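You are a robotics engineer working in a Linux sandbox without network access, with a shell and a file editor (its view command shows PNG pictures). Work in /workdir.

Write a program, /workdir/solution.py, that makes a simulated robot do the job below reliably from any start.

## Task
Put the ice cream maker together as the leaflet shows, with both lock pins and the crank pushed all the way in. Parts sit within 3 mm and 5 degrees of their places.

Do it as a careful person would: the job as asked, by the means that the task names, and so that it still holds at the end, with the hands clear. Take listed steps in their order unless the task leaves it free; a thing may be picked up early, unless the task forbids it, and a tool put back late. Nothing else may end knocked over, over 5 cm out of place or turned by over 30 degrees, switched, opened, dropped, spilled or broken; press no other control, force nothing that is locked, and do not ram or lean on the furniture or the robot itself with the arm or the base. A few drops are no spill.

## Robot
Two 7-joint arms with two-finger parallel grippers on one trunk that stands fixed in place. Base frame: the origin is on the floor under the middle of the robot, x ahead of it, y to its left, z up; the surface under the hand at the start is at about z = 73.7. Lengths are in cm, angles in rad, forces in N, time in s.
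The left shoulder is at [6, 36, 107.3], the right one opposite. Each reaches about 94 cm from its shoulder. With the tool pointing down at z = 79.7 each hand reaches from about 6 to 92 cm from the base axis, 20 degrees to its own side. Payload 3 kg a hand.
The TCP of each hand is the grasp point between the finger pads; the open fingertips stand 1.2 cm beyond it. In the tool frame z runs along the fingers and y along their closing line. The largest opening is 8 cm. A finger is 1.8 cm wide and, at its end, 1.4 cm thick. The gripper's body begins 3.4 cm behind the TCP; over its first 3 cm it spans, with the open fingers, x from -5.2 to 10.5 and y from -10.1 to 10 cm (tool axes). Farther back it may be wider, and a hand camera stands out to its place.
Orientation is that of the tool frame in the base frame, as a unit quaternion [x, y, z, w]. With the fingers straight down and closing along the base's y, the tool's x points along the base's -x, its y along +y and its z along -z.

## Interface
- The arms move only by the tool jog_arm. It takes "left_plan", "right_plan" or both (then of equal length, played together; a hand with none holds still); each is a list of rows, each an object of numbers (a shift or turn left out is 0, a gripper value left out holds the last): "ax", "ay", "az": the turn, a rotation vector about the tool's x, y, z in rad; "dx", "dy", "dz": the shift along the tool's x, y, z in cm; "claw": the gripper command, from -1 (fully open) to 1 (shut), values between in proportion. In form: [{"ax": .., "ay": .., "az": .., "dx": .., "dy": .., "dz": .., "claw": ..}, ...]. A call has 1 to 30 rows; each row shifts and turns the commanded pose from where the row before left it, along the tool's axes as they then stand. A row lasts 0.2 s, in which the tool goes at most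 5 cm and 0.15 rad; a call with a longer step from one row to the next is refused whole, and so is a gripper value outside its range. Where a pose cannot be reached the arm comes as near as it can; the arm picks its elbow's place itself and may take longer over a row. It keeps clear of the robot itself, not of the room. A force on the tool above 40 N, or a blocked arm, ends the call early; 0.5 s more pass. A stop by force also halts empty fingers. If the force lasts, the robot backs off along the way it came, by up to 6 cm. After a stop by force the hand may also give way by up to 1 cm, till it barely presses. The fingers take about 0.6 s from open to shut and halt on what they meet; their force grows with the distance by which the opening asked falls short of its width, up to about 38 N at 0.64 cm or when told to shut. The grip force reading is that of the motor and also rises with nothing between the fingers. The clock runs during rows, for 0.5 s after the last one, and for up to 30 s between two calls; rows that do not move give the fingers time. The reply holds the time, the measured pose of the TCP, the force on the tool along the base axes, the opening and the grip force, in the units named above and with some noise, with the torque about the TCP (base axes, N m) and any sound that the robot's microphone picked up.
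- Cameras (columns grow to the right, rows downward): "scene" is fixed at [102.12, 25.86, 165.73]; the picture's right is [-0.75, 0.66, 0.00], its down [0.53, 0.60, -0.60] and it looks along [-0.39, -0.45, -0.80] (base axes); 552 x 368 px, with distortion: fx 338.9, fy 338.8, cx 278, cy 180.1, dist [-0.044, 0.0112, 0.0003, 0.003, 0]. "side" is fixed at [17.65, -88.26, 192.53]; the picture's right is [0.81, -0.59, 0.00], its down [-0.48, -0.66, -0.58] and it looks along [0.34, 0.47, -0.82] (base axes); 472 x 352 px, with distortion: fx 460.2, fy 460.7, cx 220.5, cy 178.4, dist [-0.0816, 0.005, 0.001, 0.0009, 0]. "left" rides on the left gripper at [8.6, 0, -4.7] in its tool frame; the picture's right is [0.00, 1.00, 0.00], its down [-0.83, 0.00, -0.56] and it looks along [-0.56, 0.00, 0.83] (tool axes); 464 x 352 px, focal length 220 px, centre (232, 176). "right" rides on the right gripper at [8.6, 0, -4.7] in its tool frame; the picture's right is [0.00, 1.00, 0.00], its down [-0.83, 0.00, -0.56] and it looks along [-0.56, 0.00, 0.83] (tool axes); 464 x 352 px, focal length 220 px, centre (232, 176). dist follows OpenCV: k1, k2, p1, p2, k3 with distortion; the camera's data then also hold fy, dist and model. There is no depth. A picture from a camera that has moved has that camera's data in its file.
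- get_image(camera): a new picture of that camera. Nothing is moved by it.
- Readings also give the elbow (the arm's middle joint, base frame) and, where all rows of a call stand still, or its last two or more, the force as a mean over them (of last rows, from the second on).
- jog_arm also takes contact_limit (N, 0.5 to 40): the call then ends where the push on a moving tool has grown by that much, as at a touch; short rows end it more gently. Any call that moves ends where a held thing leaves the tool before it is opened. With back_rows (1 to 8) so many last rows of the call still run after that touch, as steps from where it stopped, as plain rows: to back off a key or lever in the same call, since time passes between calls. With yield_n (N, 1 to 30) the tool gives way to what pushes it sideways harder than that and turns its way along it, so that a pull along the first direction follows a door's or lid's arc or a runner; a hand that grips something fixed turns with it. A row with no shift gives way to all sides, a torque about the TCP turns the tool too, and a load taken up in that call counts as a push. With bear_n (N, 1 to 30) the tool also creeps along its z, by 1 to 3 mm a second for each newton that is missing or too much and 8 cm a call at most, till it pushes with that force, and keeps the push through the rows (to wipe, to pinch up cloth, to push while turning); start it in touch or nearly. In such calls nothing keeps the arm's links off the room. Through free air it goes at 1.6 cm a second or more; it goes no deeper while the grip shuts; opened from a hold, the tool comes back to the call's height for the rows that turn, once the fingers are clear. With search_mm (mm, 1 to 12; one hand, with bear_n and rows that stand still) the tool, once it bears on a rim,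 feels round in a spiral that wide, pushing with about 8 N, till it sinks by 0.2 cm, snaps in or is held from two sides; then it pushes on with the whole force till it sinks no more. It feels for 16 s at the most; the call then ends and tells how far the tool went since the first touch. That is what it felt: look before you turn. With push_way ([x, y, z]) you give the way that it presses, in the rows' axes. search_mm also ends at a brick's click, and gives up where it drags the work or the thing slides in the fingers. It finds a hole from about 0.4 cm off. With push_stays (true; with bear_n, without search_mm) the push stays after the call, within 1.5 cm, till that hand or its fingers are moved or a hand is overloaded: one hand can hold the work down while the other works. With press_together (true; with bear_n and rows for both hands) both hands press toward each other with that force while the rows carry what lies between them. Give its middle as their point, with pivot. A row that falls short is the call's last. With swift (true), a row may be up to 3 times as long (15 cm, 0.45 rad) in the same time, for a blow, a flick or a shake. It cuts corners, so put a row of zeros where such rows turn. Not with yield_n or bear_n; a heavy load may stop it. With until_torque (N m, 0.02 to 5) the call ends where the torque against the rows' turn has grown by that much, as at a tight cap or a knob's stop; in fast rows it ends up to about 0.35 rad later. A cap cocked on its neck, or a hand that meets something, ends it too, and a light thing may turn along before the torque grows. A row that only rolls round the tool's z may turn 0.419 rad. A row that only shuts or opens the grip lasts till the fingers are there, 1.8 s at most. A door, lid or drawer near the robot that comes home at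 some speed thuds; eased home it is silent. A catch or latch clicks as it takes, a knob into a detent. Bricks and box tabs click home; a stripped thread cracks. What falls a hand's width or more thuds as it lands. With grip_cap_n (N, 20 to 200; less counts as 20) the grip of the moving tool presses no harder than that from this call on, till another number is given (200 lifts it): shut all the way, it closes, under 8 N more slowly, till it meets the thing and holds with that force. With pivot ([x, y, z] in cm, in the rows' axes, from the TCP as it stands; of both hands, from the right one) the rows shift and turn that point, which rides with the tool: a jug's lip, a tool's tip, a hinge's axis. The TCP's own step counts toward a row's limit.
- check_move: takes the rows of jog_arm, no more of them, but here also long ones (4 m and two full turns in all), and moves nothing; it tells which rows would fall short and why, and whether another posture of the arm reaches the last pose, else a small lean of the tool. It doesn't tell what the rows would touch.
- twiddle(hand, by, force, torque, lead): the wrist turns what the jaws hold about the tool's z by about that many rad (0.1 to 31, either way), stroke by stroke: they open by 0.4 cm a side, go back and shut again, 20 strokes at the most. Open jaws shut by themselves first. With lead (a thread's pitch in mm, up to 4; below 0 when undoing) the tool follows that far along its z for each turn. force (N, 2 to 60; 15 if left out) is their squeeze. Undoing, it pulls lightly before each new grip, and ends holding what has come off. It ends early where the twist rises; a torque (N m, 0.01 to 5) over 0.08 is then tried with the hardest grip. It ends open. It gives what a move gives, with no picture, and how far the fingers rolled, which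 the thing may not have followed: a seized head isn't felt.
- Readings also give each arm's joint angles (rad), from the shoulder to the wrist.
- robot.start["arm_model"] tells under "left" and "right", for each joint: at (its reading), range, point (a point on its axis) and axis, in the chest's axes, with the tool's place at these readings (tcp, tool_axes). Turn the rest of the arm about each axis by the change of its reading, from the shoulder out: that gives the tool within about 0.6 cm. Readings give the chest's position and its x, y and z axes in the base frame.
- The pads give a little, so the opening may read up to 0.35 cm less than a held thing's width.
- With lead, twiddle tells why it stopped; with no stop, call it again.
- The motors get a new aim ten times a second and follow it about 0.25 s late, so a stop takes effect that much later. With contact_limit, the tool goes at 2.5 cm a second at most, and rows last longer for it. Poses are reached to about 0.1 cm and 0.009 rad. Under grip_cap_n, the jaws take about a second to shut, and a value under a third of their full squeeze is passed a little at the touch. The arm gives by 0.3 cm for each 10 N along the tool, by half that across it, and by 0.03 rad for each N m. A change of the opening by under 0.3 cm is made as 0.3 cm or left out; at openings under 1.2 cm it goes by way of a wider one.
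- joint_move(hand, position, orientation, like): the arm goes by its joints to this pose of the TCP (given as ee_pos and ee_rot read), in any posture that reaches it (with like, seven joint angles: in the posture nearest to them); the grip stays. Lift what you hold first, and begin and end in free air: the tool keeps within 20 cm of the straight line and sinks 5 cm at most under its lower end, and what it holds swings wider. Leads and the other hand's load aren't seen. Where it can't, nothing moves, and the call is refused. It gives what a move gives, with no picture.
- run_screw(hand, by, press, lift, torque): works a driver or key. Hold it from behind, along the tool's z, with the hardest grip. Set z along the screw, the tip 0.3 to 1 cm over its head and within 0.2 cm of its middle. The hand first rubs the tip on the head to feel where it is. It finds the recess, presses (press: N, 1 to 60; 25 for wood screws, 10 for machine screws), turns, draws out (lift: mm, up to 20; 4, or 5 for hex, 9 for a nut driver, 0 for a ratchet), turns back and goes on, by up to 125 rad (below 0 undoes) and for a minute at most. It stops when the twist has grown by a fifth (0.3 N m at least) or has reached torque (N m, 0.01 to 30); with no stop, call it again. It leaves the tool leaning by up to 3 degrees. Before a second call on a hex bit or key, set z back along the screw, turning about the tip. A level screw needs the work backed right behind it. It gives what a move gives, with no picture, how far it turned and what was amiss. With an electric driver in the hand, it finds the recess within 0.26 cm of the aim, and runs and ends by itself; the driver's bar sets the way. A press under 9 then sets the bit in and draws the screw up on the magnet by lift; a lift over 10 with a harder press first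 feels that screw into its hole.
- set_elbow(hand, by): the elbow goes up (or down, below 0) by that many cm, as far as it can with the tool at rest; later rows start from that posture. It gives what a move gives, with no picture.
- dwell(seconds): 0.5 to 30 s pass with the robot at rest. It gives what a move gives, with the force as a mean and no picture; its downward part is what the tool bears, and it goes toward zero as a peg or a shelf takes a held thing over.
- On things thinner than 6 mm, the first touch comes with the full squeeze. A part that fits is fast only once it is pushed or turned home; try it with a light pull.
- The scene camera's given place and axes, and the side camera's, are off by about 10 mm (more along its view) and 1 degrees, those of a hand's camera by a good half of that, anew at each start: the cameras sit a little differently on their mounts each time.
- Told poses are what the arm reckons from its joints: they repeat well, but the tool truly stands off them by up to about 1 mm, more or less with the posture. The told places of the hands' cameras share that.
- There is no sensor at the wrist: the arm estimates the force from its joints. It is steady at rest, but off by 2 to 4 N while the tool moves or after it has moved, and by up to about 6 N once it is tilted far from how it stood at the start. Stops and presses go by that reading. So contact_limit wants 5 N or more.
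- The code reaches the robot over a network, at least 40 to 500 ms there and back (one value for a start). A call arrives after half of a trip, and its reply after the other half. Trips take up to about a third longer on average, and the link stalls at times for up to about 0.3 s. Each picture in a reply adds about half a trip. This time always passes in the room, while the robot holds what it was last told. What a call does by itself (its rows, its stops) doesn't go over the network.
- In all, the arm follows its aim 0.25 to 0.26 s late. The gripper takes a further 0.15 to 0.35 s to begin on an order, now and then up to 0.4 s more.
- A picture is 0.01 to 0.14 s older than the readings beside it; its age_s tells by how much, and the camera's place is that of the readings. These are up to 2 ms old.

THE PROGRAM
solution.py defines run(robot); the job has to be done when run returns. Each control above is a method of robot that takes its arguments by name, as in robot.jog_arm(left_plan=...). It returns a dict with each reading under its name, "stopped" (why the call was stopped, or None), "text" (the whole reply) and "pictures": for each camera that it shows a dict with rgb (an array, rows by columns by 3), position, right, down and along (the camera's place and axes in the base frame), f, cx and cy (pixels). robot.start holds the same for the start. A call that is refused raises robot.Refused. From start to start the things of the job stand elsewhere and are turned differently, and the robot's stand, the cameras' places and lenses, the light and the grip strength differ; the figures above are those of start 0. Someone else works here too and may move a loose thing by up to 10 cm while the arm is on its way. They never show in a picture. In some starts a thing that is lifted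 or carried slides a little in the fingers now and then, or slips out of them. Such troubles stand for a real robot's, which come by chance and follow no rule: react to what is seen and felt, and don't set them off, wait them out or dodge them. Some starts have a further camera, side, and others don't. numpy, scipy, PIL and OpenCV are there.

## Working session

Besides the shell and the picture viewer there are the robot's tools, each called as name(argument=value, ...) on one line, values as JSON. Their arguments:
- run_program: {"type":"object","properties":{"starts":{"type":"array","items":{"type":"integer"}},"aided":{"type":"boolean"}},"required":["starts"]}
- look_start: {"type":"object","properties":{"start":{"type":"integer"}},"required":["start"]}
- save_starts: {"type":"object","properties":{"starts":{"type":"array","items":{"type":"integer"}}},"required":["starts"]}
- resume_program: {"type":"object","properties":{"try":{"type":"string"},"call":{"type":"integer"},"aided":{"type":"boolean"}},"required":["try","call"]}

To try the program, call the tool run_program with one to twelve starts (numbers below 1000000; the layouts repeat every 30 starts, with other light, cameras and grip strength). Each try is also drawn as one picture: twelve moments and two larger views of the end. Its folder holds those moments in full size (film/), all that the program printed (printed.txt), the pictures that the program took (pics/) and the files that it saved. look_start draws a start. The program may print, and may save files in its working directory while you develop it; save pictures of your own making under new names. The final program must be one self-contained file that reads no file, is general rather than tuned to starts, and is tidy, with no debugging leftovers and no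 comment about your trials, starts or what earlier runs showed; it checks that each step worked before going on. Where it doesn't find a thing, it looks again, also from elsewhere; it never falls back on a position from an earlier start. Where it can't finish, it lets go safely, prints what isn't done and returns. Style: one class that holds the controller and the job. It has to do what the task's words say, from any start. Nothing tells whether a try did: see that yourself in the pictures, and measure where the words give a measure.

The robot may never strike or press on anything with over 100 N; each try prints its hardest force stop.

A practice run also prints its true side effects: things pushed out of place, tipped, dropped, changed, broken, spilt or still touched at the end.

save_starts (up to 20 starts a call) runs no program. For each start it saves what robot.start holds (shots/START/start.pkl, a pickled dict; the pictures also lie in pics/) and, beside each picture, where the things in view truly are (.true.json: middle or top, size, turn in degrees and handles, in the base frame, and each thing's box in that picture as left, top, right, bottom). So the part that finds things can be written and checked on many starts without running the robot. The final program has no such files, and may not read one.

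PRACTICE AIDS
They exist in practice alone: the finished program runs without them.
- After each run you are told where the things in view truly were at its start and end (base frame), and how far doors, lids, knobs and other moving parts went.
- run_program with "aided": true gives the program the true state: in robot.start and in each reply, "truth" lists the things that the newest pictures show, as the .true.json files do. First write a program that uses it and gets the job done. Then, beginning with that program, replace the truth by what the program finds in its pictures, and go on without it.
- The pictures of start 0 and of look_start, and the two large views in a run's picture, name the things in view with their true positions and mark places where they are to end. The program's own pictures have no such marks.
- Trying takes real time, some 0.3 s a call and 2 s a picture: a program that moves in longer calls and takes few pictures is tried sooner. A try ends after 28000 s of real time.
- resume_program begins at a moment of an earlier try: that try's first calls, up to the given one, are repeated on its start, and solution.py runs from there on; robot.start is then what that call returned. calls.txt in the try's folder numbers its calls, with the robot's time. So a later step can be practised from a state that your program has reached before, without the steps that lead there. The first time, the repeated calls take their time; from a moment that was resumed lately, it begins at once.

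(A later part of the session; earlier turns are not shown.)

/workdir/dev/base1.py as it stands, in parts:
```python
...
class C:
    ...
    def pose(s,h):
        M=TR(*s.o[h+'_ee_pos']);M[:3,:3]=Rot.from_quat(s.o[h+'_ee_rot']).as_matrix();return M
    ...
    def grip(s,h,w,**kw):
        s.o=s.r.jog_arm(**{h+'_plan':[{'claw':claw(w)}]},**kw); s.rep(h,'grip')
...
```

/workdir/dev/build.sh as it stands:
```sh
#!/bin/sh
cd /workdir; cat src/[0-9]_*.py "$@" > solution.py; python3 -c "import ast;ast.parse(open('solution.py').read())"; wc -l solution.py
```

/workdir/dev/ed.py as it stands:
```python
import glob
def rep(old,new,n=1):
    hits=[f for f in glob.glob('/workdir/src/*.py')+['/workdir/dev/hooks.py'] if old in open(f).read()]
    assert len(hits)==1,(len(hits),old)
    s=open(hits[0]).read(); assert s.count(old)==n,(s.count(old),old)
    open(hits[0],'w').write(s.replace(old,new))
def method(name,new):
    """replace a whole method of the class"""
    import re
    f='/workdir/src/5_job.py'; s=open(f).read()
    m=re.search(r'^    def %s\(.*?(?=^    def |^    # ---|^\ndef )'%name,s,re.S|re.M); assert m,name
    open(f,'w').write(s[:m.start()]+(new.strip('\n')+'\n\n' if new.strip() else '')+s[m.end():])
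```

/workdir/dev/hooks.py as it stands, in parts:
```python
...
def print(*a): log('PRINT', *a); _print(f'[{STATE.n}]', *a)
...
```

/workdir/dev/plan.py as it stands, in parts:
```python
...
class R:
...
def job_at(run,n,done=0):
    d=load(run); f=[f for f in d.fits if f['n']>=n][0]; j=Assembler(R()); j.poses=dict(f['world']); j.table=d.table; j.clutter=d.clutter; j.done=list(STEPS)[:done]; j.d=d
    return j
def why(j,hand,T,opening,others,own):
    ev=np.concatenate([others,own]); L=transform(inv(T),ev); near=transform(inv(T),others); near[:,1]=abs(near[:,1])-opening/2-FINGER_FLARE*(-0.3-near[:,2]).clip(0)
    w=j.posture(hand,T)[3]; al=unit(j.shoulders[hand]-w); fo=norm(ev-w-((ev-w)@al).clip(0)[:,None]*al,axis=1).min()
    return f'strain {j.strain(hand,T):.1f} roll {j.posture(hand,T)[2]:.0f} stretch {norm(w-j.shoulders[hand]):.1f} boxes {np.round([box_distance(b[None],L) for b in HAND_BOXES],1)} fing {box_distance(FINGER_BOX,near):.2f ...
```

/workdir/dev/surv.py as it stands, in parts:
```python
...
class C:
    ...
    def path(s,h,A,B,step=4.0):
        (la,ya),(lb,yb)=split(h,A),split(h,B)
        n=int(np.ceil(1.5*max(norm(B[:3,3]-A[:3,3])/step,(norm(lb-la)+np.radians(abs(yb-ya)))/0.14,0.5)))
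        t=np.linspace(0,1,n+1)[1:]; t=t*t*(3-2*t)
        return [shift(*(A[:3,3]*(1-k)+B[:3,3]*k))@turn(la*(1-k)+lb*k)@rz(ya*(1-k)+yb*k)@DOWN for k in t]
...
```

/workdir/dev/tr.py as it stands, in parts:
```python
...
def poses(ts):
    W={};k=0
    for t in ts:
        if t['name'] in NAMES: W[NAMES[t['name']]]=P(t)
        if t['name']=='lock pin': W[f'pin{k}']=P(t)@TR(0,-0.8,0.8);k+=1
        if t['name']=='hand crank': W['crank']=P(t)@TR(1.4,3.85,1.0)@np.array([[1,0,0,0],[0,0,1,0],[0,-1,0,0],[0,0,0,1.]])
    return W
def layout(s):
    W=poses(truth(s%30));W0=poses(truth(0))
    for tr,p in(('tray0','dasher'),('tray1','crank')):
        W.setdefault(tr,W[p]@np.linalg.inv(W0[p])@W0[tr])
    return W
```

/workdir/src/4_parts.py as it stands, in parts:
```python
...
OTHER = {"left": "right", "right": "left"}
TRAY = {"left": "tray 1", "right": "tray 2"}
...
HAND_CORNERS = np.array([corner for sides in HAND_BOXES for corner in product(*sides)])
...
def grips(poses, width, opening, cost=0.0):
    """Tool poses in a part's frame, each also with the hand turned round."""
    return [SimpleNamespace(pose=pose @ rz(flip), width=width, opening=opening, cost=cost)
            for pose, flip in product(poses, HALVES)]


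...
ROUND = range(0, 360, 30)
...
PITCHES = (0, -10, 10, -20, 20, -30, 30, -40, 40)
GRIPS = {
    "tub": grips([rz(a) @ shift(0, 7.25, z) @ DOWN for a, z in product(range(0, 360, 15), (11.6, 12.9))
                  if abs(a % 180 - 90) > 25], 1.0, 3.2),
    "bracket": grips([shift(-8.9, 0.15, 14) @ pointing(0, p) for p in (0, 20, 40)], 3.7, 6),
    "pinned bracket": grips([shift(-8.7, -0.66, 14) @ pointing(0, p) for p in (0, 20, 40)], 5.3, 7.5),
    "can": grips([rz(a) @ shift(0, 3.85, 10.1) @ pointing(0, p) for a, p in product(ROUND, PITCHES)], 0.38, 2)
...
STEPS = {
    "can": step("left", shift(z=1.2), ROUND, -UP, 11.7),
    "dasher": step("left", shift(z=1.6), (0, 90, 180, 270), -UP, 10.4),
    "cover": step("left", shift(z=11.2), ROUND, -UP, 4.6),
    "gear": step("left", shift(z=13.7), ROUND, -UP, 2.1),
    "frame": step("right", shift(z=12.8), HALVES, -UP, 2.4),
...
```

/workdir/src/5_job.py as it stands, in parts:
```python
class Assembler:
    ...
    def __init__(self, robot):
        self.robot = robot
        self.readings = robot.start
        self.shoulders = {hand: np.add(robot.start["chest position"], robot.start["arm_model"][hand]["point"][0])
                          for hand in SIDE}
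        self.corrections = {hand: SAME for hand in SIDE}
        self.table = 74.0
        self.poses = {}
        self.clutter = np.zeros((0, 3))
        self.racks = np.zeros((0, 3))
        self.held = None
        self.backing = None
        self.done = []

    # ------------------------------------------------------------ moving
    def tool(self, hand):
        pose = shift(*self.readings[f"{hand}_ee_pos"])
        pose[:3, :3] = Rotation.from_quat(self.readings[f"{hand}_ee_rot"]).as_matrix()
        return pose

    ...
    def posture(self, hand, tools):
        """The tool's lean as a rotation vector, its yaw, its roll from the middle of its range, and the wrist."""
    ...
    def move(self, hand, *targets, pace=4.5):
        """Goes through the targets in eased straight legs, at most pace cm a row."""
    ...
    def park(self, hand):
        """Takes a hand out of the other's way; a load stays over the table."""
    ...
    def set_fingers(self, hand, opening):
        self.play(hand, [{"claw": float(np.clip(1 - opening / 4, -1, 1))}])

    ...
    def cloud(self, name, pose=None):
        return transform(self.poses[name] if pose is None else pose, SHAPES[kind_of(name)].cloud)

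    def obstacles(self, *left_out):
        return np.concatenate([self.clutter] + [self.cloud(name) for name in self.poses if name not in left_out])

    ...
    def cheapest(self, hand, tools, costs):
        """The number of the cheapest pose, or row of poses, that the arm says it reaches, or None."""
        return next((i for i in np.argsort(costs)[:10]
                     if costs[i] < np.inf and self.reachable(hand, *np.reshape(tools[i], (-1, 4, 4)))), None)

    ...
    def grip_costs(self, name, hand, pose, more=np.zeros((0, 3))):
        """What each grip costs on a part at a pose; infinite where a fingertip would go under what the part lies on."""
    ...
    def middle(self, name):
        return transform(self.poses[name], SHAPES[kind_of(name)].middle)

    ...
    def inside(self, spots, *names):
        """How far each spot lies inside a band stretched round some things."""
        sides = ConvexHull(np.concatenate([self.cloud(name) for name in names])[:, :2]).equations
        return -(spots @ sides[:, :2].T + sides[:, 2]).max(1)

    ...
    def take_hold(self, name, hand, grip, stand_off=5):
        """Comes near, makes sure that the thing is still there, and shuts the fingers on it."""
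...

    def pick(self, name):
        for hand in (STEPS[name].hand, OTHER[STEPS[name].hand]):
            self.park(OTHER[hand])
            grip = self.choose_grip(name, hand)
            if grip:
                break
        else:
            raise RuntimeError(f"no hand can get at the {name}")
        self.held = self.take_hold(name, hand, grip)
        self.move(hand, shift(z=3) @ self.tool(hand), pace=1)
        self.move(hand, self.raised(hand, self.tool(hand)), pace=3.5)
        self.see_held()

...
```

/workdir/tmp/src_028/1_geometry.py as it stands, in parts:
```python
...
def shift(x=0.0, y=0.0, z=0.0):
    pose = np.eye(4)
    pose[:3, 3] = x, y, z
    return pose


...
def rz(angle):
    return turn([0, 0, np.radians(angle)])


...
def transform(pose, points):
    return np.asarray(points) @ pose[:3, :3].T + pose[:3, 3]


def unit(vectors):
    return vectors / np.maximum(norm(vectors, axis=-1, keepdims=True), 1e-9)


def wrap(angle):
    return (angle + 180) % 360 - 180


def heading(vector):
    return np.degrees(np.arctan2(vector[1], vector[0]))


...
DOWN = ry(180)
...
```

run_program(starts=[256,257,258,259,260,261,262,263], aided=true)

```text
start 256: the program ran to its end; ended at 903 s after 424 calls; force stops 0; side effects: none; picture: runs/034_start256/film.png
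truly, at the start (base frame, cm): ice cream tub middle [77.0, 17.7, 81.6], turned -45.0 degrees; cream can middle [55.7, 51.8, 80.0], turned -75.0 degrees; dasher middle [58.3, 39.6, 81.7], turned -75.0 degrees; can cover middle [67.4, 55.9, 75.9], turned 21.0 degrees; drive gear middle [72.4, 43.2, 75.2], turned -75.0 degrees; gear frame middle [83.2, -23.1, 77.3], turned -103.0 degrees; lock pin middle [65.4, -6.2, 75.4], turned -85.0 degrees; lock pin middle [65.9, -12.2, 75.4], turned -85.0 degrees; hand crank middle [71.2, -16.5, 75.6], turned -85.0 degrees; can tray middle [64.0, 47.8, 75.5], turned -75.0 degrees; gear tray middle [74.8, -13.9, 74.8], turned -85.0 degrees
truly, at the end (base frame, cm): ice cream tub middle [60.0, 13.9, 81.6], turned -49.0 degrees; cream can middle [60.0, 13.8, 80.6], turned -92.0 degrees; dasher middle [60.0, 13.9, 82.7], turned -139.0 degrees; can cover middle [60.1, 13.9, 86.5], turned 29.0 degrees; drive gear middle [60.1, 13.8, 88.3], turned -96.0 degrees; gear frame middle [60.0, 13.9, 89.7], turned -49.0 degrees; lock pin middle [64.6, 7.2, 88.0], turned -49.0 degrees; lock pin middle [53.9, 19.4, 88.0], turned -49.0 degrees; hand crank middle [66.3, 6.9, 87.3], turned -48.0 degrees
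[135] cover: the cover slipped out of the fingers
END can [0.1 -0.1 -1. ] 0; das [0. 0. 1.1] 0; cov [0.1 0.1 4.9] 0; gea [0.1 0. 6.7] 0; fra [0. 0. 8.1] 0; pin [8.1 -0.9 6.4] 9; pin [-8.2 -1.  6.4] 25; cra [9.4 0.2 5.7] 91
cpu 165 pics 112 done 8 MB 396

start 257: the program ran to its end; ended at 937 s after 481 calls; force stops 0; side effects: none; picture: runs/034_start257/film.png
truly, at the start (base frame, cm): ice cream tub middle [81.4, 8.0, 81.4], turned 41.0 degrees; cream can middle [64.9, 46.6, 79.8], turned -5.0 degrees; dasher middle [68.0, 32.7, 81.5], turned -72.0 degrees; can cover middle [79.2, 51.1, 75.7], turned 78.0 degrees; drive gear middle [81.8, 37.2, 75.0], turned -72.0 degrees; gear frame middle [89.6, -21.1, 77.3], turned 91.0 degrees; lock pin middle [75.3, -12.9, 75.2], turned -91.0 degrees; lock pin middle [75.2, -18.9, 75.2], turned -91.0 degrees; hand crank middle [79.9, -23.7, 75.4], turned -91.0 degrees; can tray middle [73.1, 41.2, 75.2], turned -72.0 degrees; gear tray middle [83.8, -21.5, 74.6], turned -91.0 degrees
truly, at the end (base frame, cm): ice cream tub middle [68.0, 10.4, 81.4], turned -47.0 degrees; cream can middle [68.0, 10.4, 80.4], turned -22.0 degrees; dasher middle [68.0, 10.4, 82.5], turned -47.0 degrees; can cover middle [68.1, 10.5, 86.3], turned 30.0 degrees; drive gear middle [68.0, 10.4, 88.1], turned -120.0 degrees; gear frame middle [68.0, 10.5, 89.5], turned -47.0 degrees; lock pin middle [72.8, 3.9, 87.8], turned -48.0 degrees; lock pin middle [61.8, 15.7, 87.8], turned -47.0 degrees; hand crank middle [74.4, 3.4, 87.1], turned -47.0 degrees
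END can [0. -0. -1.] 0; das [0. -0.  1.1] 0; cov [-0.  0.1 4.9] 0; gea [0. -0.  6.7] 0; fra [-0.1 0.1 8.1] 0; pin [8. -0.9 6.4] 23; pin [-8.1 -0.9 6.4] 26; cra [9.5 -0.1 5.7] 89
cpu 167 pics 124 done 8 MB 396

start 258: the program ran to its end; ended at 798 s after 403 calls; force stops 0; side effects: none; picture: runs/034_start258/film.png
truly, at the start (base frame, cm): ice cream tub middle [78.3, 28.2, 82.5], turned -90.0 degrees; cream can middle [58.2, 59.7, 80.9], turned -51.0 degrees; dasher middle [61.2, 48.7, 82.6], turned -84.0 degrees; can cover middle [76.8, 60.6, 76.8], turned 22.0 degrees; drive gear middle [75.6, 50.1, 76.1], turned -84.0 degrees; gear frame middle [84.5, -5.6, 78.4], turned -69.0 degrees; lock pin middle [65.4, -3.9, 76.3], turned -69.0 degrees; lock pin middle [67.6, -9.5, 76.3], turned -69.0 degrees; hand crank middle [73.8, -12.2, 76.5], turned -69.0 degrees; can tray middle [68.0, 55.9, 76.3], turned -84.0 degrees
truly, at the end (base frame, cm): ice cream tub middle [62.1, 16.3, 82.5], turned -43.0 degrees; cream can middle [62.0, 16.3, 81.5], turned -54.0 degrees; dasher middle [62.0, 16.3, 83.6], turned -123.0 degrees; can cover middle [62.0, 16.2, 87.4], turned -7.0 degrees; drive gear middle [62.1, 16.3, 89.2], turned -132.0 degrees; gear frame middle [62.0, 16.4, 90.6], turned -43.0 degrees; lock pin middle [67.4, 10.2, 88.9], turned -44.0 degrees; lock pin middle [55.5, 21.2, 88.9], turned -42.0 degrees; hand crank middle [69.0, 10.0, 88.2], turned -43.0 degrees
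END can [-0.1 -0.1 -1. ] 0; das [-0.1 -0.1 1.1] 0; cov [-0. -0.1 4.9] 0; gea [0. 0. 6.7] 0; fra [-0.1 0.  8.1] 0; pin [8. -0.8 6.4] 15; pin [-8.2 -0.9 6.4] 7; cra [9.3 0.1 5.7] 90
cpu 157 pics 106 done 8 MB 392

start 259: the program ran to its end; ended at 1051 s after 440 calls; force stops 0; side effects: none; picture: runs/034_start259/film.png
truly, at the start (base frame, cm): ice cream tub middle [77.7, 14.1, 80.6], turned -150.0 degrees; cream can middle [63.4, 53.2, 79.0], turned -85.0 degrees; dasher middle [64.1, 40.7, 80.7], turned -85.0 degrees; can cover middle [75.9, 51.7, 74.9], turned 155.0 degrees; drive gear middle [78.6, 42.1, 74.2], turned -85.0 degrees; gear frame middle [81.7, -17.3, 76.5], turned -99.0 degrees; lock pin middle [66.0, -6.2, 74.4], turned -99.0 degrees; lock pin middle [65.1, -12.1, 74.4], turned -99.0 degrees; hand crank middle [69.1, -17.7, 74.6], turned -99.0 degrees; gear tray middle [73.3, -16.0, 73.8], turned -99.0 degrees; can tray middle [71.0, 47.9, 74.5], turned -85.0 degrees
truly, at the end (base frame, cm): ice cream tub middle [63.0, 14.5, 80.6], turned -61.0 degrees; cream can middle [63.0, 14.5, 79.6], turned -115.0 degrees; dasher middle [63.0, 14.5, 81.7], turned -151.0 degrees; can cover middle [63.0, 14.5, 85.5], turned 92.0 degrees; drive gear middle [63.0, 14.4, 87.3], turned -116.0 degrees; gear frame middle [63.0, 14.6, 88.7], turned -61.0 degrees; lock pin middle [66.0, 7.0, 87.0], turned -61.0 degrees; lock pin middle [58.3, 21.3, 87.0], turned -61.0 degrees; hand crank middle [67.6, 6.4, 86.3], turned -61.0 degrees
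END can [0. 0. -1.] 0; das [0. 0. 1.1] 0; cov [0. 0. 4.9] 0; gea [0.1 -0.  6.7] 0; fra [-0.1 0.  8.1] 0; pin [8. -1.  6.4] 20; pin [-8.2 -0.8 6.4] 1; cra [9.3 0.1 5.7] 91
cpu 187 pics 126 done 8 MB 420

start 260: the program ran to its end; ended at 652 s after 290 calls; force stops 0; side effects: none; picture: runs/034_start260/film.png
truly, at the start (base frame, cm): ice cream tub middle [83.5, 16.2, 81.7], turned 123.0 degrees; cream can middle [60.7, 46.8, 80.1], turned 68.0 degrees; dasher middle [70.5, 37.4, 81.8], turned -55.0 degrees; can cover middle [71.8, 56.0, 75.9], turned -137.0 degrees; drive gear middle [82.4, 45.7, 75.3], turned -55.0 degrees; gear frame middle [93.5, -16.3, 77.3], turned -81.0 degrees; lock pin middle [71.7, -7.7, 75.5], turned -71.0 degrees; lock pin middle [73.6, -13.4, 75.5], turned -71.0 degrees; hand crank middle [79.8, -16.3, 75.7], turned -71.0 degrees; can tray middle [73.0, 47.0, 75.5], turned -55.0 degrees; gear tray middle [82.7, -12.9, 74.8], turned -71.0 degrees
truly, at the end (base frame, cm): ice cream tub middle [67.7, 12.7, 81.7], turned -42.0 degrees; cream can middle [67.8, 12.7, 80.7], turned 55.0 degrees; dasher middle [67.8, 12.7, 82.8], turned -132.0 degrees; can cover middle [67.8, 12.7, 86.5], turned -176.0 degrees; drive gear middle [67.8, 12.6, 88.4], turned -97.0 degrees; gear frame middle [93.5, -16.3, 77.3], turned -81.0 degrees; lock pin middle [71.7, -7.7, 75.5], turned -71.0 degrees; lock pin middle [73.6, -13.4, 75.5], turned -71.0 degrees; hand crank middle [79.8, -16.3, 75.7], turned -71.0 degrees
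[199] frame: no hand can get at the frame
[211] frame: no hand can get at the frame
[224] frame: no hand can get at the frame
[236] frame: no hand can get at the frame
[249] frame: no hand can get at the frame
[261] frame: no hand can get at the frame
[274] frame: no hand can get at the frame
[286] frame: no hand can get at the frame
[286] Stopped: the frame could not be fitted. Not done: frame, pin 1, pin 2, crank
END can [0.1 0.1 -1. ] 0; das [0.1 0.1 1.1] 0; cov [0.1 0.1 4.8] 0; gea [0.1 -0.  6.7] 0; fra [38.6 -4.3 -4.4] 2; pin [16.6 -12.5 -6.2] 0; pin [21.8 -15.4 -6.2] 0; cra [28.4 -13.5 -6. ] 0
cpu 90 pics 88 done 4 MB 398

start 261: the program ran to its end; ended at 867 s after 445 calls; force stops 0; side effects: none; picture: runs/034_start261/film.png
truly, at the start (base frame, cm): ice cream tub middle [78.8, -3.3, 81.1], turned -65.0 degrees; cream can middle [76.3, 38.7, 79.5], turned -49.0 degrees; dasher middle [75.0, 23.5, 81.2], turned -101.0 degrees; can cover middle [89.2, 33.4, 75.4], turned 179.0 degrees; drive gear middle [89.2, 20.9, 74.7], turned -101.0 degrees; gear frame middle [82.2, -37.2, 77.0], turned -94.0 degrees; lock pin middle [65.6, -27.6, 74.9], turned -94.0 degrees; lock pin middle [65.2, -33.6, 74.9], turned -94.0 degrees; hand crank middle [69.7, -38.7, 75.1], turned -94.0 degrees; gear tray middle [73.7, -36.7, 74.3], turned -94.0 degrees
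truly, at the end (base frame, cm): ice cream tub middle [68.9, 0.1, 81.1], turned -51.0 degrees; cream can middle [68.8, 0.1, 80.1], turned -4.0 degrees; dasher middle [68.8, 0.1, 82.2], turned -135.0 degrees; can cover middle [68.8, 0.1, 86.0], turned 154.0 degrees; drive gear middle [68.9, 0.1, 87.8], turned -56.0 degrees; gear frame middle [68.9, 0.2, 89.2], turned -51.0 degrees; lock pin middle [63.1, 5.9, 87.5], turned -51.0 degrees; lock pin middle [73.3, -6.7, 87.5], turned -51.0 degrees; hand crank middle [74.9, -7.2, 86.9], turned -51.0 degrees
[59] can: the can is no longer where it was
END can [-0.1 -0.1 -1. ] 0; das [-0.1 -0.1 1.1] 0; cov [-0.1 -0.1 4.9] 0; gea [0. -0.  6.7] 0; fra [-0.1 0.1 8.1] 0; pin [-8.2 -0.9 6.4] 13; pin [8.1 -0.9 6.4] 17; cra [9.4 0.1 5.8] 89
cpu 158 pics 118 done 8 MB 393

start 262: the program ran to its end; ended at 884 s after 426 calls; force stops 0; side effects: none; picture: runs/034_start262/film.png
truly, at the start (base frame, cm): ice cream tub middle [78.1, -10.3, 81.9], turned -63.0 degrees; cream can middle [73.4, 29.8, 80.3], turned -52.0 degrees; dasher middle [74.1, 15.2, 82.0], turned -88.0 degrees; can cover middle [86.1, 27.4, 76.1], turned 95.0 degrees; drive gear middle [88.6, 15.7, 75.5], turned -88.0 degrees; gear frame middle [74.2, -48.5, 77.5], turned -108.0 degrees; lock pin middle [64.6, -28.5, 75.7], turned -107.0 degrees; lock pin middle [62.9, -34.2, 75.7], turned -107.0 degrees; hand crank middle [66.1, -40.2, 75.9], turned -107.0 degrees; gear tray middle [70.5, -39.1, 75.0], turned -107.0 degrees
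truly, at the end (base frame, cm): ice cream tub middle [65.6, -6.3, 81.9], turned -33.0 degrees; cream can middle [65.6, -6.3, 80.9], turned -57.0 degrees; dasher middle [65.5, -6.3, 83.0], turned -124.0 degrees; can cover middle [65.5, -6.3, 86.7], turned 5.0 degrees; drive gear middle [65.4, -6.3, 88.6], turned -56.0 degrees; gear frame middle [65.6, -6.2, 90.0], turned -33.0 degrees; lock pin middle [58.3, -2.7, 88.2], turned -32.0 degrees; lock pin middle [71.9, -11.4, 88.2], turned -33.0 degrees; hand crank middle [73.5, -11.4, 87.5], turned -32.0 degrees
[114] dasher: the dasher slipped out of the fingers
END can [0. 0. -1.] 0; das [-0.1 -0.1 1.1] 0; cov [-0.1 -0.1 4.8] 0; gea [-0.2 -0.1 6.7] 0; fra [-0.1 0.1 8.1] 0; pin [-8.1 -1.  6.3] 6; pin [8.1 -0.8 6.3] 19; cra [9.4 0. 5.6] 89
cpu 179 pics 112 done 8 MB 391

start 263: the program ran to its end; ended at 805 s after 422 calls; force stops 0; side effects: none; picture: runs/034_start263/film.png
truly, at the start (base frame, cm): ice cream tub middle [75.8, 15.5, 82.2], turned -9.0 degrees; cream can middle [60.7, 54.7, 80.6], turned -179.0 degrees; dasher middle [57.3, 40.0, 82.3], turned -91.0 degrees; can cover middle [72.4, 53.5, 76.4], turned -134.0 degrees; drive gear middle [71.8, 39.8, 75.8], turned -91.0 degrees; gear frame middle [83.4, -17.4, 77.8], turned 112.0 degrees; lock pin middle [65.8, -6.7, 76.0], turned -73.0 degrees; lock pin middle [67.5, -12.4, 76.0], turned -73.0 degrees; hand crank middle [73.5, -15.6, 76.2], turned -73.0 degrees; can tray middle [64.9, 46.4, 76.0], turned -91.0 degrees; gear tray middle [76.6, -12.3, 75.3], turned -73.0 degrees
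truly, at the end (base frame, cm): ice cream tub middle [62.0, 14.3, 82.2], turned -39.0 degrees; cream can middle [62.0, 14.3, 81.2], turned -156.0 degrees; dasher middle [61.9, 14.3, 83.3], turned -129.0 degrees; can cover middle [61.9, 14.3, 87.0], turned -143.0 degrees; drive gear middle [61.9, 14.3, 88.9], turned -106.0 degrees; gear frame middle [61.9, 14.4, 90.3], turned -39.0 degrees; lock pin middle [67.6, 8.6, 88.5], turned -40.0 degrees; lock pin middle [55.1, 18.8, 88.6], turned -38.0 degrees; hand crank middle [69.3, 8.3, 87.9], turned -39.0 degrees
END can [-0. 0. -1.] 0; das [-0.1 -0.1 1.1] 0; cov [-0.1 -0.1 4.8] 0; gea [-0.1 -0.1 6.7] 0; fra [-0.1 0.  8.1] 0; pin [7.9 -0.9 6.3] 13; pin [-8.2 -0.8 6.4] 11; cra [9.4 -0.1 5.7] 88
cpu 163 pics 110 done 8 MB 404
```

```bash
cd /workdir && cat dev/plan.py; cat src/2_shapes.py; grep -E "ATTEMPT|SLIDE|INSPECT|PRINT|SETDOWN|HANDOVER|grip |check_move" runs/034_start260/log.txt | cut -c1-250 | sed -n 1,30p; grep -h "gear frame" -o -E "gear frame middle [^;]*" runs/030_start230/*.txt | head -3
```

```text
from lib import *
class R:
    start=pickle.load(open('/workdir/shots/0/start.pkl','rb')); Refused=KeyError
    def check_move(s,**k): return {'text':''}
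def job_for(s):
    W=tr.layout(s); j=Assembler(R()); j.table=W['tub'][2,3]
    j.poses={{'tray0':'tray 1','tray1':'tray 2','pin0':'pin 1','pin1':'pin 2'}.get(k,k):v for k,v in W.items()}
    return j
if __name__=='__main__':
  for s in map(int,sys.argv[1:]):
    j=job_for(s); t=time.time(); g=j.choose_station()
    out=f'{s} {j.poses["tub"][:2,3]}->{g[:2,3]} {heading(g[:,0]):.0f} max {j.station_costs(g[None]).max():.1f}@{j.station_costs(g[None]).argmax()} |'
    j.poses['tub']=g
    for n,st in STEPS.items():
        gr=j.choose_grip(n,st.hand)
        if gr is None: out+=f' {n}:NONE'
        else:
            T=j.poses[n]@gr.pose; c=j.seatings(n,st.hand,inv(gr.pose),gr.width)[2]
            out+=f' {n[:3]}:{np.degrees(norm(j.posture(st.hand,T)[0])):.0f}/{j.strain(st.hand,T):.0f}/{c.min():.0f}'
        j.poses[n]=g@st.seat; j.done.append(n)
    print(out,f'{time.time()-t:.0f}s',flush=True)
def job_at(run,n,done=0):
    d=load(run); f=[f for f in d.fits if f['n']>=n][0]; j=Assembler(R()); j.poses=dict(f['world']); j.table=d.table; j.clutter=d.clutter; j.done=list(STEPS)[:done]; j.d=d
    return j
def why(j,hand,T,opening,others,own):
    ev=np.concatenate([others,own]); L=transform(inv(T),ev); near=transform(inv(T),others); near[:,1]=abs(near[:,1])-opening/2-FINGER_FLARE*(-0.3-near[:,2]).clip(0)
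    w=j.posture(hand,T)[3]; al=unit(j.shoulders[hand]-w); fo=norm(ev-w-((ev-w)@al).clip(0)[:,None]*al,axis=1).min()
    return f'strain {j.strain(hand,T):.1f} roll {j.posture(hand,T)[2]:.0f} stretch {norm(w-j.shoulders[hand]):.1f} boxes {np.round([box_distance(b[None],L) for b in HAND_BOXES],1)} fing {box_distance(FINGER_BOX,near):.2f} fore {fo:.0f} low {transform(T,HAND_CORNERS)[:,2].min()-j.table:.1f}'


# ---------------------------------------------------------------- shapes of the things

PLAIN, GREEN, RED, PALE, BRASS, STEEL, FOREIGN = range(7)


def solid(outline, profile, colour, pose=SAME):
    """A body made of an outline, scaled and lifted by each (scale, z) of a closed profile."""
    rings = [[(x * scale, y * scale, z) for x, y in outline] for scale, z in profile]
    return transform(pose, rings), colour


def arc(radius, angles):
    return [(radius * np.cos(a), radius * np.sin(a)) for a in np.radians(angles)]


def lathe(profile, colour, pose=SAME, sides=24):
    return solid(arc(1 + (np.pi / sides) ** 2 / 6, np.arange(sides) * 360 / sides), profile, colour, pose)


def rod(radius, start, end, colour, pose=SAME, bevels=(0.0, 0.0)):
    profile = [(0, start), (radius - bevels[0], start), (radius, start + bevels[0]),
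               (radius, end - bevels[1]), (radius - bevels[1], end), (0, end)]
    return lathe(list(dict.fromkeys(profile)), colour, pose, 16)


def prism(outline, start, end, colour, pose=SAME):
    middle = np.mean(outline, axis=0)
    return solid(outline - middle, [(0, start), (1, start), (1, end), (0, end)], colour, pose @ shift(*middle))


def box(xs, ys, zs, colour, pose=SAME):
    return prism([(xs[0], ys[0]), (xs[1], ys[0]), (xs[1], ys[1]), (xs[0], ys[1])], *zs, colour, pose)


def shape_of(solids, spacing, grain=0.0):
    """Triangles of the solids, and marks along every edge that may show as a crease or an outline.

    grain is the size of the details that the solids leave out.
    """
    triangles, colours, marks = [], [], []
    for a, colour in solids:
        b, d = np.roll(a, -1, 1), np.roll(a, -1, 0)
        c = np.roll(b, -1, 0)
        faces = np.stack([np.stack([a, b, c], 2), np.stack([a, c, d], 2)]).reshape(-1, 3, 3)
        faces = faces[norm(np.cross(faces[:, 1] - faces[:, 0], faces[:, 2] - faces[:, 0]), axis=1) > 1e-6]
        triangles.extend(faces)
        colours.extend([colour] * len(faces))
        normal = unit(np.cross(c - a, d - b))
        for end, other in ((b, np.roll(normal, 1, 0)), (d, np.roll(normal, 1, 1))):
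            for p, q, one, two in zip(*(array.reshape(-1, 3) for array in (a, end, normal, other))):
                length = norm(q - p)
                if length > 0.01 and norm(np.cross(one, two)) > 0.02:
                    count = int(np.ceil(length / spacing))
                    marks.extend([*(p + (q - p) * (k + 0.5) / count), *(q - p) / length, *one, *two, length / count]
                                 for k in range(count))
    marks, triangles = np.array(marks), np.array(triangles)
    normals = marks[:, 6:12].reshape(-1, 2, 3)
    middle = (triangles.min((0, 1)) + triangles.max((0, 1))) / 2
    return SimpleNamespace(
        triangles=triangles, colours=np.array(colours), points=marks[:, :3], tangents=marks[:, 3:6],
        normals=normals, lengths=marks[:, 12], crease=normals.prod(1).sum(1) < 0.8, middle=middle,
        radius=norm(triangles - middle, axis=2).max(), grain=grain,
        cloud=marks[np.unique(np.round(marks[:, :3] / 0.6), axis=0, return_index=True)[1], :3])


def tub_solids():
    """Origin under the middle, the label and the pin holes toward -y, the crank's side toward +x."""
    solids = [lathe([(0, 0), (6.8, 0), (7.78, 12.5), (7.15, 12.9), (6.2, 1.2), (0, 1.2)], PLAIN, sides=36),
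              lathe([(7.3, 9.5), (7.6, 9.5), (7.66, 10.3), (7.3, 10.3)], PLAIN, sides=36)]
    for end in (1, -1):
        solids.append(rod(0.48, 1.5, 1.74, GREEN, shift(8.1 * end, 0, 14.0) @ rx(90)))
        solids += [box(sorted(np.multiply(xs, end)), ys, zs, GREEN) for xs, ys, zs in (
            ((6.92, 9.3), (0.77, 2.03), (12.8, 15.16)), ((6.92, 9.3), (-1.73, -0.77), (12.8, 15.16)),
            ((9.4, 9.78), (-1.73, 2.03), (12.8, 15.16)), ((7.65, 9.78), (-1.73, 2.03), (12.55, 12.8)),
            ((7.72, 8.05), (-0.95, 0.95), (9.6, 12.5)))]
    return solids


def dasher_solids():
    """Origin at the foot; the slots of the paddles are drawn as plain patches."""
    solids = [rod(0.41, 0, 14.2, STEEL, bevels=(0.22, 0.22))]
    for side in map(rz, (0, 90, 180, 270)):
        solids.append(prism([(0, 2.3), (2.9, 2.3), (3.5, 2.9), (3.5, 9.2), (0, 9.2)], -0.15, 0.15, PALE, side @ rx(90)))
        solids += [box((1.1, 2.7), (-0.16, 0.16), (z - 0.52, z + 0.52), PLAIN, side) for z in (3.85, 5.75, 7.65)]
    return solids


def frame_solids():
    """Origin between the feet, the tube toward +x; the pin holes are drawn as plain patches."""
    return [box((-9.27, 9.27), (-0.7, 0.7), (2.43, 3.41), GREEN),
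            *(box((6.9, 9.27), (-0.7, 0.7), (0, 2.43), GREEN, rz(end)) for end in (0, 180)),
            *(rod(0.33, -0.71, 0.71, PLAIN, shift(x, 0, 1.22) @ rx(90)) for x in (-8.12, 8.12)),
            lathe([(0, 2.4), (1.97, 2.4), (1.97, 3.35), (2.08, 3.35), (2.08, 5.1), (1.9, 5.4), (1.3, 5.7), (0, 5.8)], GREEN),
            lathe([(0.7, 0), (1, 0), (1, 8.23), (0.7, 8.23)], GREEN, shift(z=4.4) @ ry(90))]


def crank_solids():
    """Origin where the shaft, which points toward -x, meets the arm, which hangs toward -z."""
    section = [(0.12, -0.75), (0.52, -0.75), (0.64, -0.6), (0.64, 0.6), (0.52, 0.75), (0.12, 0.75), (0, 0.6), (0, -0.6)]
    return [rod(0.5, -8.95, 0.3, STEEL, ry(90), (0.2, 0)), prism(section, -8.22, 0.72, GREEN),
            rod(1.0, 0.75, 6.1, RED, shift(z=-7.5) @ ry(90), (0.28, 0.32))]


SHAPES = {
    "tray": shape_of([solid([(13.25, 15), (-13.25, 15), (-13.25, -15), (13.25, -15)],
                            [(0, 0), (1, 0), (1, 1.45), (0.96, 1.45), (0.96, 0.6), (0, 0.6)], PLAIN)], 0.8),
    "tub": shape_of(tub_solids(), 0.3),
    "framed tub": shape_of(tub_solids() + [(rings + 12.8 * UP, colour) for rings, colour in frame_solids()], 0.35),
    "can": shape_of([lathe([(0, 0), (3.97, 0), (4, 10.8), (3.7, 10.8), (3.7, 0.4), (0, 0.4)], PALE, sides=36)], 0.4),
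    "dasher": shape_of(dasher_solids(), 0.4),
    "cover": shape_of([lathe([(0.47, 0), (4.44, 0), (4.44, 1.02), (4.28, 1.2), (1.2, 1.2), (1.2, 2.5), (0.47, 2.5)],
                             PALE, sides=36)], 0.3),
    "gear": shape_of([lathe([(0.47, 0), (1.9, 0), (1.9, 1.2), (0.6, 1.2), (0.47, 1.05)], BRASS, sides=36)], 0.25, 0.2),
    "frame": shape_of(frame_solids(), 0.35),
    "pin": shape_of([rod(0.8, -1.6, 0, RED, rx(-90), (0.19, 0)), rod(0.3, -0.3, 3.2, STEEL, rx(-90), (0, 0.22))], 0.15),
    "crank": shape_of(crank_solids(), 0.3),
}
PADS = shape_of([box((-0.87, 0.87), (4, 4.85), (-0.5, 1.06), PLAIN, rz(side)) for side in (0, 180)], 0.15)
FINGER = shape_of([box((-0.95, 0.95), (0, 1.5), (-0.65, 1.1), PLAIN),
                   prism([(0.8, -0.5), (1.8, -3.4), (3.3, -3.4), (1.7, -0.5)], -1.1, 1.1, PLAIN, ry(90) @ rz(90))], 1.0)
[32] ATTEMPT can t=74.8
[32] SLIDE [83.57 16.23] 123 -> [67.07 13.23] -50 [0.  1.7 0.  0.  0.  0.  9.1 0.4 0.4 3.8 0.  0.4 0.4 1.5 0.  0.4 0.4 0.6 0. ]
[55]   grip can left [-1.92 -3.33 10.1 ] lean [ 0. -0.  0.] roll 6 strain 0.0
[88] INSPECT can True [0.18 0.17 0.44] [-0.    0.2   0.18]
[88] ATTEMPT dasher t=227.9
[93]   grip dasher left [ 0.  0. 13.] lean [ 0.  0. -0.] roll 34 strain 0.0
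[121] INSPECT dasher True [0.01 0.1  0.36] [0.06 0.12 0.01]
[121] ATTEMPT cover t=286.0
[126]   grip cover left [0.   0.   2.62] lean [ 0. -1.  0.] roll -32 strain 0.0
[158] INSPECT cover True [0.11 0.1  0.81] [0.08 0.09 0.11]
[158] ATTEMPT gear t=355.5
[163]   grip gear left [0.   0.   1.54] lean [ -0. -11.   0.] roll 38 strain 0.4
[192] INSPECT gear True [0.26 0.1  0.38] [-0.07 -0.07  0.26]
[192] ATTEMPT frame t=414.3
[197]   grip frame right None
[199]   grip frame left None
[199] PRINT frame: no hand can get at the frame
[206] ATTEMPT frame t=447.8
[210]   grip frame right None
[211]   grip frame left None
[211] PRINT frame: no hand can get at the frame
[218] ATTEMPT frame t=475.6
[222]   grip frame right None
[224]   grip frame left None
[224] PRINT frame: no hand can get at the frame
[231] ATTEMPT frame t=509.4
[235]   grip frame right None
[236]   grip frame left None
[236] PRINT frame: no hand can get at the frame
[243] ATTEMPT frame t=537.2grep: gear frame middle [^;]*: No such file or directory
```

View /workdir/runs/034_start260/film.png

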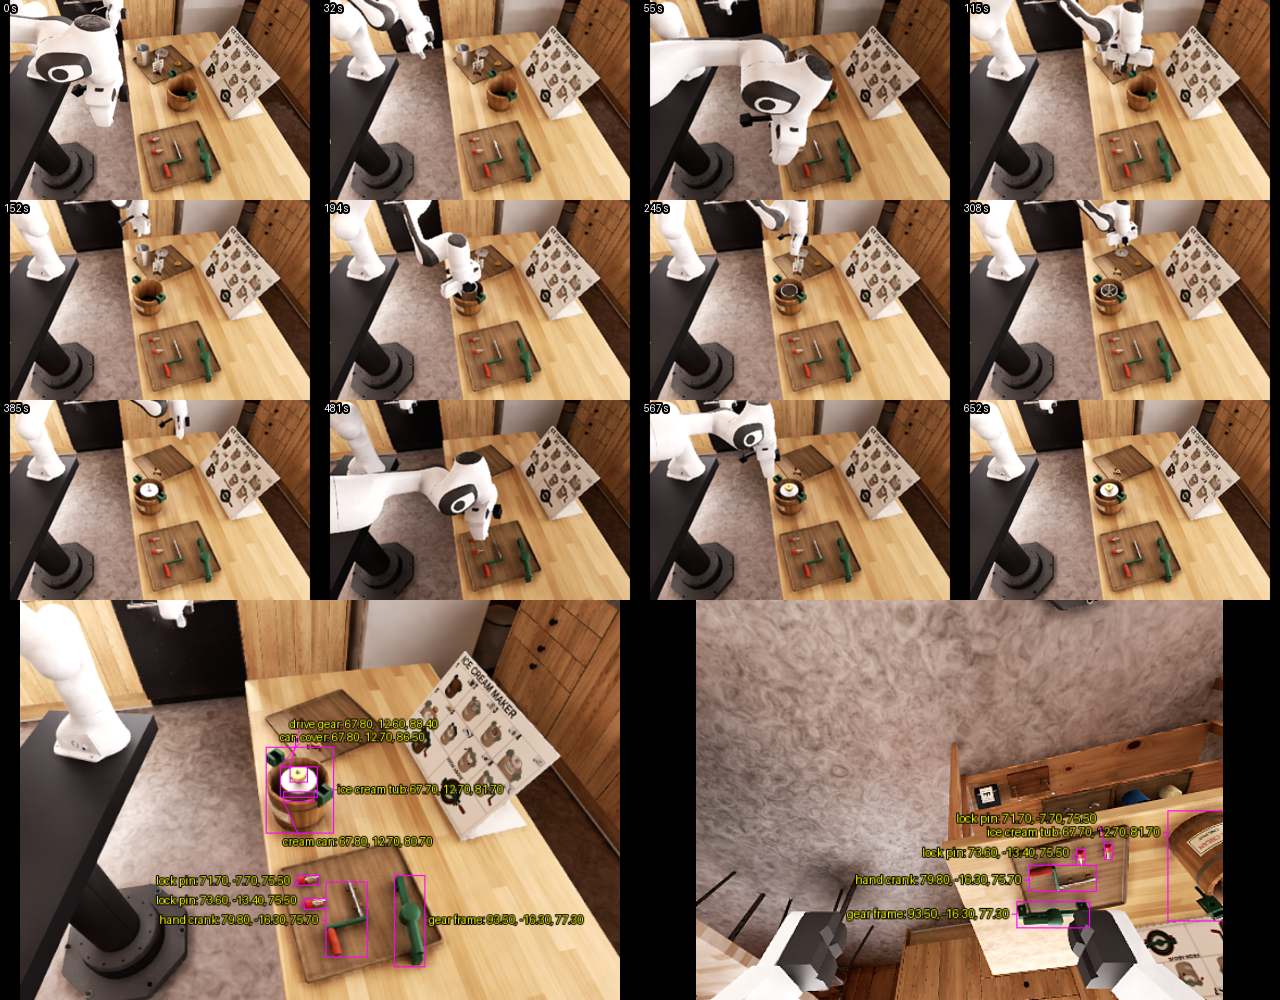

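```bash
cd /workdir/dev && cat drag.py | head -20; cat resume.py; cat > /tmp/q.py <<'E'
import sys; sys.path.insert(0,'/workdir/dev')
from plan import *
j=job_at('034_start260',205,4)
P=j.poses['frame']; R=[]
for g in GRIPS['frame']:
    T=P@g.pose; w=j.posture('right',T)[3]; st=norm(w-j.shoulders['right'])
    low=transform(T,HAND_CORNERS)[:,2].min()-j.table
    if low>0: R.append((st,g))
R.sort(key=lambda r:r[0])
for st,g in R[:10]: print(g.pose[:3,3],np.degrees(j.posture('right',P@g.pose)[0]).round(),why(j,'right',P@g.pose,g.opening,j.obstacles('frame'),j.cloud('frame')))
import os
out=[]
for s in sorted(map(int,os.listdir('/workdir/shots'))):
    try: W=tr.layout(s)
    except Exception as e: continue
    if 'frame' not in W: continue
    v=W['frame'][:3,3]-j.shoulders['right']
    out.append((round(norm(v),1),s,s%30,round(wrap(2*(heading(W['frame'][:,0])-heading(v)))/2)))
print(len(out),sorted(out)[::-1][:14])
E
python3 /tmp/q.py
```

```text
import re,glob,sys,numpy as np
for f in sorted(sum((glob.glob(f'/workdir/runs/{a}*/log.txt') for a in sys.argv[2:]),[])):
    name='crank';out=[];p0=None
    for l in open(f):
        m=re.search(r'ATTEMPT (.*) t=',l)
        if m: name=m[1]
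        if not name.startswith(sys.argv[1]): continue
        m=re.match(r'\[(\d+)\]\s+\. r (\S+) (\d+) t [\d.]+ \[([^\]]*)\] F \[([^\]]*)\]',l)
        if m:
            p,F=(np.array(m[i].split(),float) for i in (4,5))
            if 'aim>settle' in m[2]: p0,F0=p,F; first=True
            elif re.search('push_in>feel|push_home>feel',m[2]) and p0 is not None:
                if first: w=(p-p0)*[1,1,0]; w/=np.linalg.norm(w); out.append('||'); first=False
                s=re.search(r'stopped in row (\d+)',l); side=np.cross([0,0,1],w)
                out.append(f"{'R' if 'round' in m[2] else ''}{(p-p0)@w:.1f}/z{(p-p0)[2]:.1f}:{-(F-F0)@w:.0f},{(F-F0)@side:.0f},{(F-F0)[2]:.0f}"+(f'!{s[1]}/{m[3]}' if s else ''))
        m=re.search(r'INSPECT .* (True|False) \[\s*(\S+)',l)
        if m: out.append(m[1][0]+m[2])
    if out: print(f.split('/')[3][:3],f.split('/')[3][-3:],*out)
# resume.py run n [extra.py] : builds solution.py that goes on from the snapshot at call n
import sys,glob,pickle,base64,zlib,os
d=pickle.load(open(glob.glob(f'/workdir/runs/{sys.argv[1]}*/dump.pkl')[0],'rb')); n=int(sys.argv[2])
assert n in d['snaps'],sorted(d['snaps'])
open('/workdir/tmp/resume.py','w').write(f'''
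import base64, zlib
def begin(robot):
    job = Assembler.__new__(Assembler); vars(job).update(pickle.loads(zlib.decompress(base64.b64decode({base64.b64encode(zlib.compress(d['snaps'][n]))!r}))))
    job.robot = robot; STATE.n = {n}
    if job.held: job.held.mishaps = 0
    return job
def first(job): pass
def work(job):
    first(job); job.survey = lambda: None; install = job.install
    job.install = lambda name: None if name in job.done or name not in ONLY else install(name)
    job.run()
ONLY = list(STEPS)
''')
os.system('sh /workdir/dev/build.sh dev/hooks.py tmp/resume.py '+' '.join(sys.argv[3:]))
[ 3.6  -0.3   4.61] [  8. -39.   0.] strain 13.9 roll -137 stretch 71.7 boxes [1.7 3.7 3.8 4.9 4.4] fing 2.06 fore 13 low 0.8
[ 3.6  -0.3   4.61] [  8. -39.   0.] strain 11.8 roll 43 stretch 71.7 boxes [1.7 2.7 4.5 5.7 7.9] fing 2.06 fore 13 low 0.8
[ 3.6  -0.29  4.62] [  8. -37.   0.] strain inf roll -137 stretch 71.9 boxes [1.7 3.7 3.8 4.9 4.9] fing 2.09 fore 14 low 1.1
[ 3.6  -0.29  4.62] [  8. -37.   0.] strain inf roll 43 stretch 71.9 boxes [1.7 2.7 4.5 5.7 8.3] fing 2.09 fore 14 low 1.1
[ 3.6  -0.28  4.63] [  8. -35.   0.] strain inf roll -137 stretch 72.1 boxes [1.8 3.7 3.8 4.9 5.4] fing 2.12 fore 14 low 1.5
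[ 3.6  -0.28  4.63] [  8. -35.   0.] strain inf roll 43 stretch 72.1 boxes [1.8 2.7 4.5 5.7 8.7] fing 2.12 fore 14 low 1.5
[ 3.6  -0.26  4.65] [  7. -30.   0.] strain inf roll -137 stretch 72.8 boxes [1.8 3.6 3.8 5.  6.8] fing 2.24 fore 16 low 2.4
[ 3.6  -0.26  4.65] [  7. -30.   0.] strain inf roll 43 stretch 72.8 boxes [1.8 2.8 4.4 5.8 9.5] fing 2.24 fore 16 low 2.4
[ 6.   -0.26  4.65] [  7. -30.   0.] strain inf roll -136 stretch 72.8 boxes [1.1 3.6 3.  5.  6.8] fing 0.65 fore 16 low 2.3
[ 6.   -0.26  4.65] [  7. -30.   0.] strain inf roll 44 stretch 72.8 boxes [1.1 2.9 6.1 5.8 9.6] fing 0.65 fore 16 low 2.3
31 [(np.float64(95.8), 20, 20, 86), (np.float64(93.7), 1, 1, -87), (np.float64(92.6), 11, 11, -30), (np.float64(91.0), 18, 18, 80), (np.float64(91.0), 5, 5, 69), (np.float64(90.8), 197, 17, 81), (np.float64(90.8), 17, 17, 81), (np.float64(87.5), 12, 12, 82), (np.float64(87.4), 8, 8, 71), (np.float64(87.4), 4, 4, 54), (np.float64(86.6), 28, 28, -88), (np.float64(86.3), 15, 15, -89), (np.float64(86.2), 9, 9, -83), (np.float64(86.1), 13, 13, -80)]
```

```bash
cd /workdir && cat > tmp/e.py <<'E'
import sys; sys.path.insert(0,'dev')
from ed import *
rep('''GRIPS = {
''','''GRIPS = {
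    "tray": grips([rz(a) @ shift(x, 13 if a % 180 else 14.7, 2) @ DOWN for a, x in product(ROUND[::3], (0, -6, 6))], 0.6, 2.6),
''')
rep('''        self.backing = None
''','''        self.backing = None
        self.drawn = []
''')
rep('''        else:
            raise RuntimeError(f"no hand can get at the {name}")
''','''        else:
            for hand, tray in TRAY.items():
                if name in self.load_of(tray) and tray not in self.drawn:
                    self.draw_tray(hand)
            raise RuntimeError(f"no hand could get at the {name}")
''')
rep('''    def pick(self, name):
''','''    def load_of(self, tray):
        return [name for name in STEPS if self.inside(self.middle(name)[None, :2], tray)[0] > 0]

    def draw_tray(self, hand):
        """Draws a hand's tray a little nearer by its rim."""
        tray = TRAY[hand]
        self.park(OTHER[hand])
        tools = [self.poses[tray] @ grip.pose for grip in GRIPS["tray"]]
        best = self.cheapest(hand, tools, self.grip_costs(tray, hand, self.poses[tray]))
        if best is None:
            return
        self.take_hold(tray, hand, GRIPS["tray"][best])
        self.drawn.append(tray)
        pull = shift(*4 * unit((self.shoulders[hand] - self.middle(tray))[:2]))
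        self.racks[self.inside(self.racks[:, :2], tray) > 0] += pull[:3, 3]
        for name in (*self.load_of(tray), tray):
            self.poses[name] = pull @ self.poses[name]
        try:
            self.move(hand, pull @ self.tool(hand), pace=0.3)
        finally:
            self.set_fingers(hand, GRIPS["tray"][best].opening)

    def pick(self, name):
''')
E
python3 tmp/e.py && cat > tmp/x.py <<'E'
ONLY=['frame','pin 1']
E
python3 dev/resume.py 034_start260 192 tmp/x.py
```

```text
1589 solution.py
```

resume_program(try="034_start260", call=192, aided=true)

```text
start 260: the program ran to its end; ended at 434 s after 7 calls; force stops 0; side effects: none; picture: runs/035_start260/film.png
truly, at the start (base frame, cm): ice cream tub middle [83.5, 16.2, 81.7], turned 123.0 degrees; cream can middle [60.7, 46.8, 80.1], turned 68.0 degrees; dasher middle [70.5, 37.4, 81.8], turned -55.0 degrees; can cover middle [71.8, 56.0, 75.9], turned -137.0 degrees; drive gear middle [82.4, 45.7, 75.3], turned -55.0 degrees; gear frame middle [93.5, -16.3, 77.3], turned -81.0 degrees; lock pin middle [71.7, -7.7, 75.5], turned -71.0 degrees; lock pin middle [73.6, -13.4, 75.5], turned -71.0 degrees; hand crank middle [79.8, -16.3, 75.7], turned -71.0 degrees; can tray middle [73.0, 47.0, 75.5], turned -55.0 degrees; gear tray middle [82.7, -12.9, 74.8], turned -71.0 degrees
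truly, at the end (base frame, cm): ice cream tub middle [67.7, 12.7, 81.7], turned -42.0 degrees; cream can middle [67.8, 12.7, 80.7], turned 55.0 degrees; dasher middle [67.8, 12.7, 82.8], turned -132.0 degrees; can cover middle [67.8, 12.7, 86.5], turned -176.0 degrees; drive gear middle [67.8, 12.6, 88.4], turned -97.0 degrees; gear frame middle [93.5, -16.3, 77.3], turned -81.0 degrees; lock pin middle [71.7, -7.7, 75.5], turned -71.0 degrees; lock pin middle [73.6, -13.4, 75.5], turned -71.0 degrees; hand crank middle [79.8, -16.3, 75.7], turned -71.0 degrees
                             ^^^^^^^^^^
AttributeError: 'Assembler' object has no attribute 'drawn'

cpu 1 pics 2 done 4 MB 161
```

```bash
cd /workdir && sed -i 's/job.robot = robot; STATE.n = {n}/job.robot = robot; STATE.n = {n}; vars(job).setdefault("drawn", [])/' dev/resume.py && python3 dev/resume.py 034_start260 192 tmp/x.py
```

```text
1589 solution.py
```

resume_program(try="034_start260", call=192, aided=true)

```text
start 260: the program ran to its end; ended at 629 s after 84 calls; force stops 0; side effects: none; picture: runs/036_start260/film.png
truly, at the start (base frame, cm): ice cream tub middle [83.5, 16.2, 81.7], turned 123.0 degrees; cream can middle [60.7, 46.8, 80.1], turned 68.0 degrees; dasher middle [70.5, 37.4, 81.8], turned -55.0 degrees; can cover middle [71.8, 56.0, 75.9], turned -137.0 degrees; drive gear middle [82.4, 45.7, 75.3], turned -55.0 degrees; gear frame middle [93.5, -16.3, 77.3], turned -81.0 degrees; lock pin middle [71.7, -7.7, 75.5], turned -71.0 degrees; lock pin middle [73.6, -13.4, 75.5], turned -71.0 degrees; hand crank middle [79.8, -16.3, 75.7], turned -71.0 degrees; can tray middle [73.0, 47.0, 75.5], turned -55.0 degrees; gear tray middle [82.7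, -12.9, 74.8], turned -71.0 degrees
truly, at the end (base frame, cm): ice cream tub middle [67.7, 12.7, 81.7], turned -42.0 degrees; cream can middle [67.8, 12.7, 80.7], turned 55.0 degrees; dasher middle [67.8, 12.7, 82.8], turned -132.0 degrees; can cover middle [67.8, 12.7, 86.5], turned -176.0 degrees; drive gear middle [67.8, 12.6, 88.4], turned -97.0 degrees; gear frame middle [91.5, -17.1, 77.3], turned -68.0 degrees; lock pin middle [68.1, -8.9, 75.5], turned -71.0 degrees; lock pin middle [70.0, -14.5, 75.5], turned -71.0 degrees; hand crank middle [76.1, -17.5, 75.7], turned -71.0 degrees
[212] frame: no hand could get at the frame
[221] frame: there is no hold to move the tub by
[230] frame: there is no hold to move the tub by
[238] frame: there is no hold to move the tub by
[247] frame: there is no hold to move the tub by
[255] frame: there is no hold to move the tub by
[264] frame: there is no hold to move the tub by
[272] frame: there is no hold to move the tub by
[272] Stopped: the frame could not be fitted. Not done: frame, pin 1, pin 2, crank
END can [0.1 0.1 -1. ] 0; das [0.1 0.1 1.1] 0; cov [0.1 0.1 4.8] 0; gea [0.1 -0.  6.7] 0; fra [37.6 -6.2 -4.4] 2; pin [14.8 -15.8 -6.2] 1; pin [19.9 -18.7 -6.2] 0; cra [26.5 -16.8 -6. ] 0
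cpu 23 pics 18 done 4 MB 288
```

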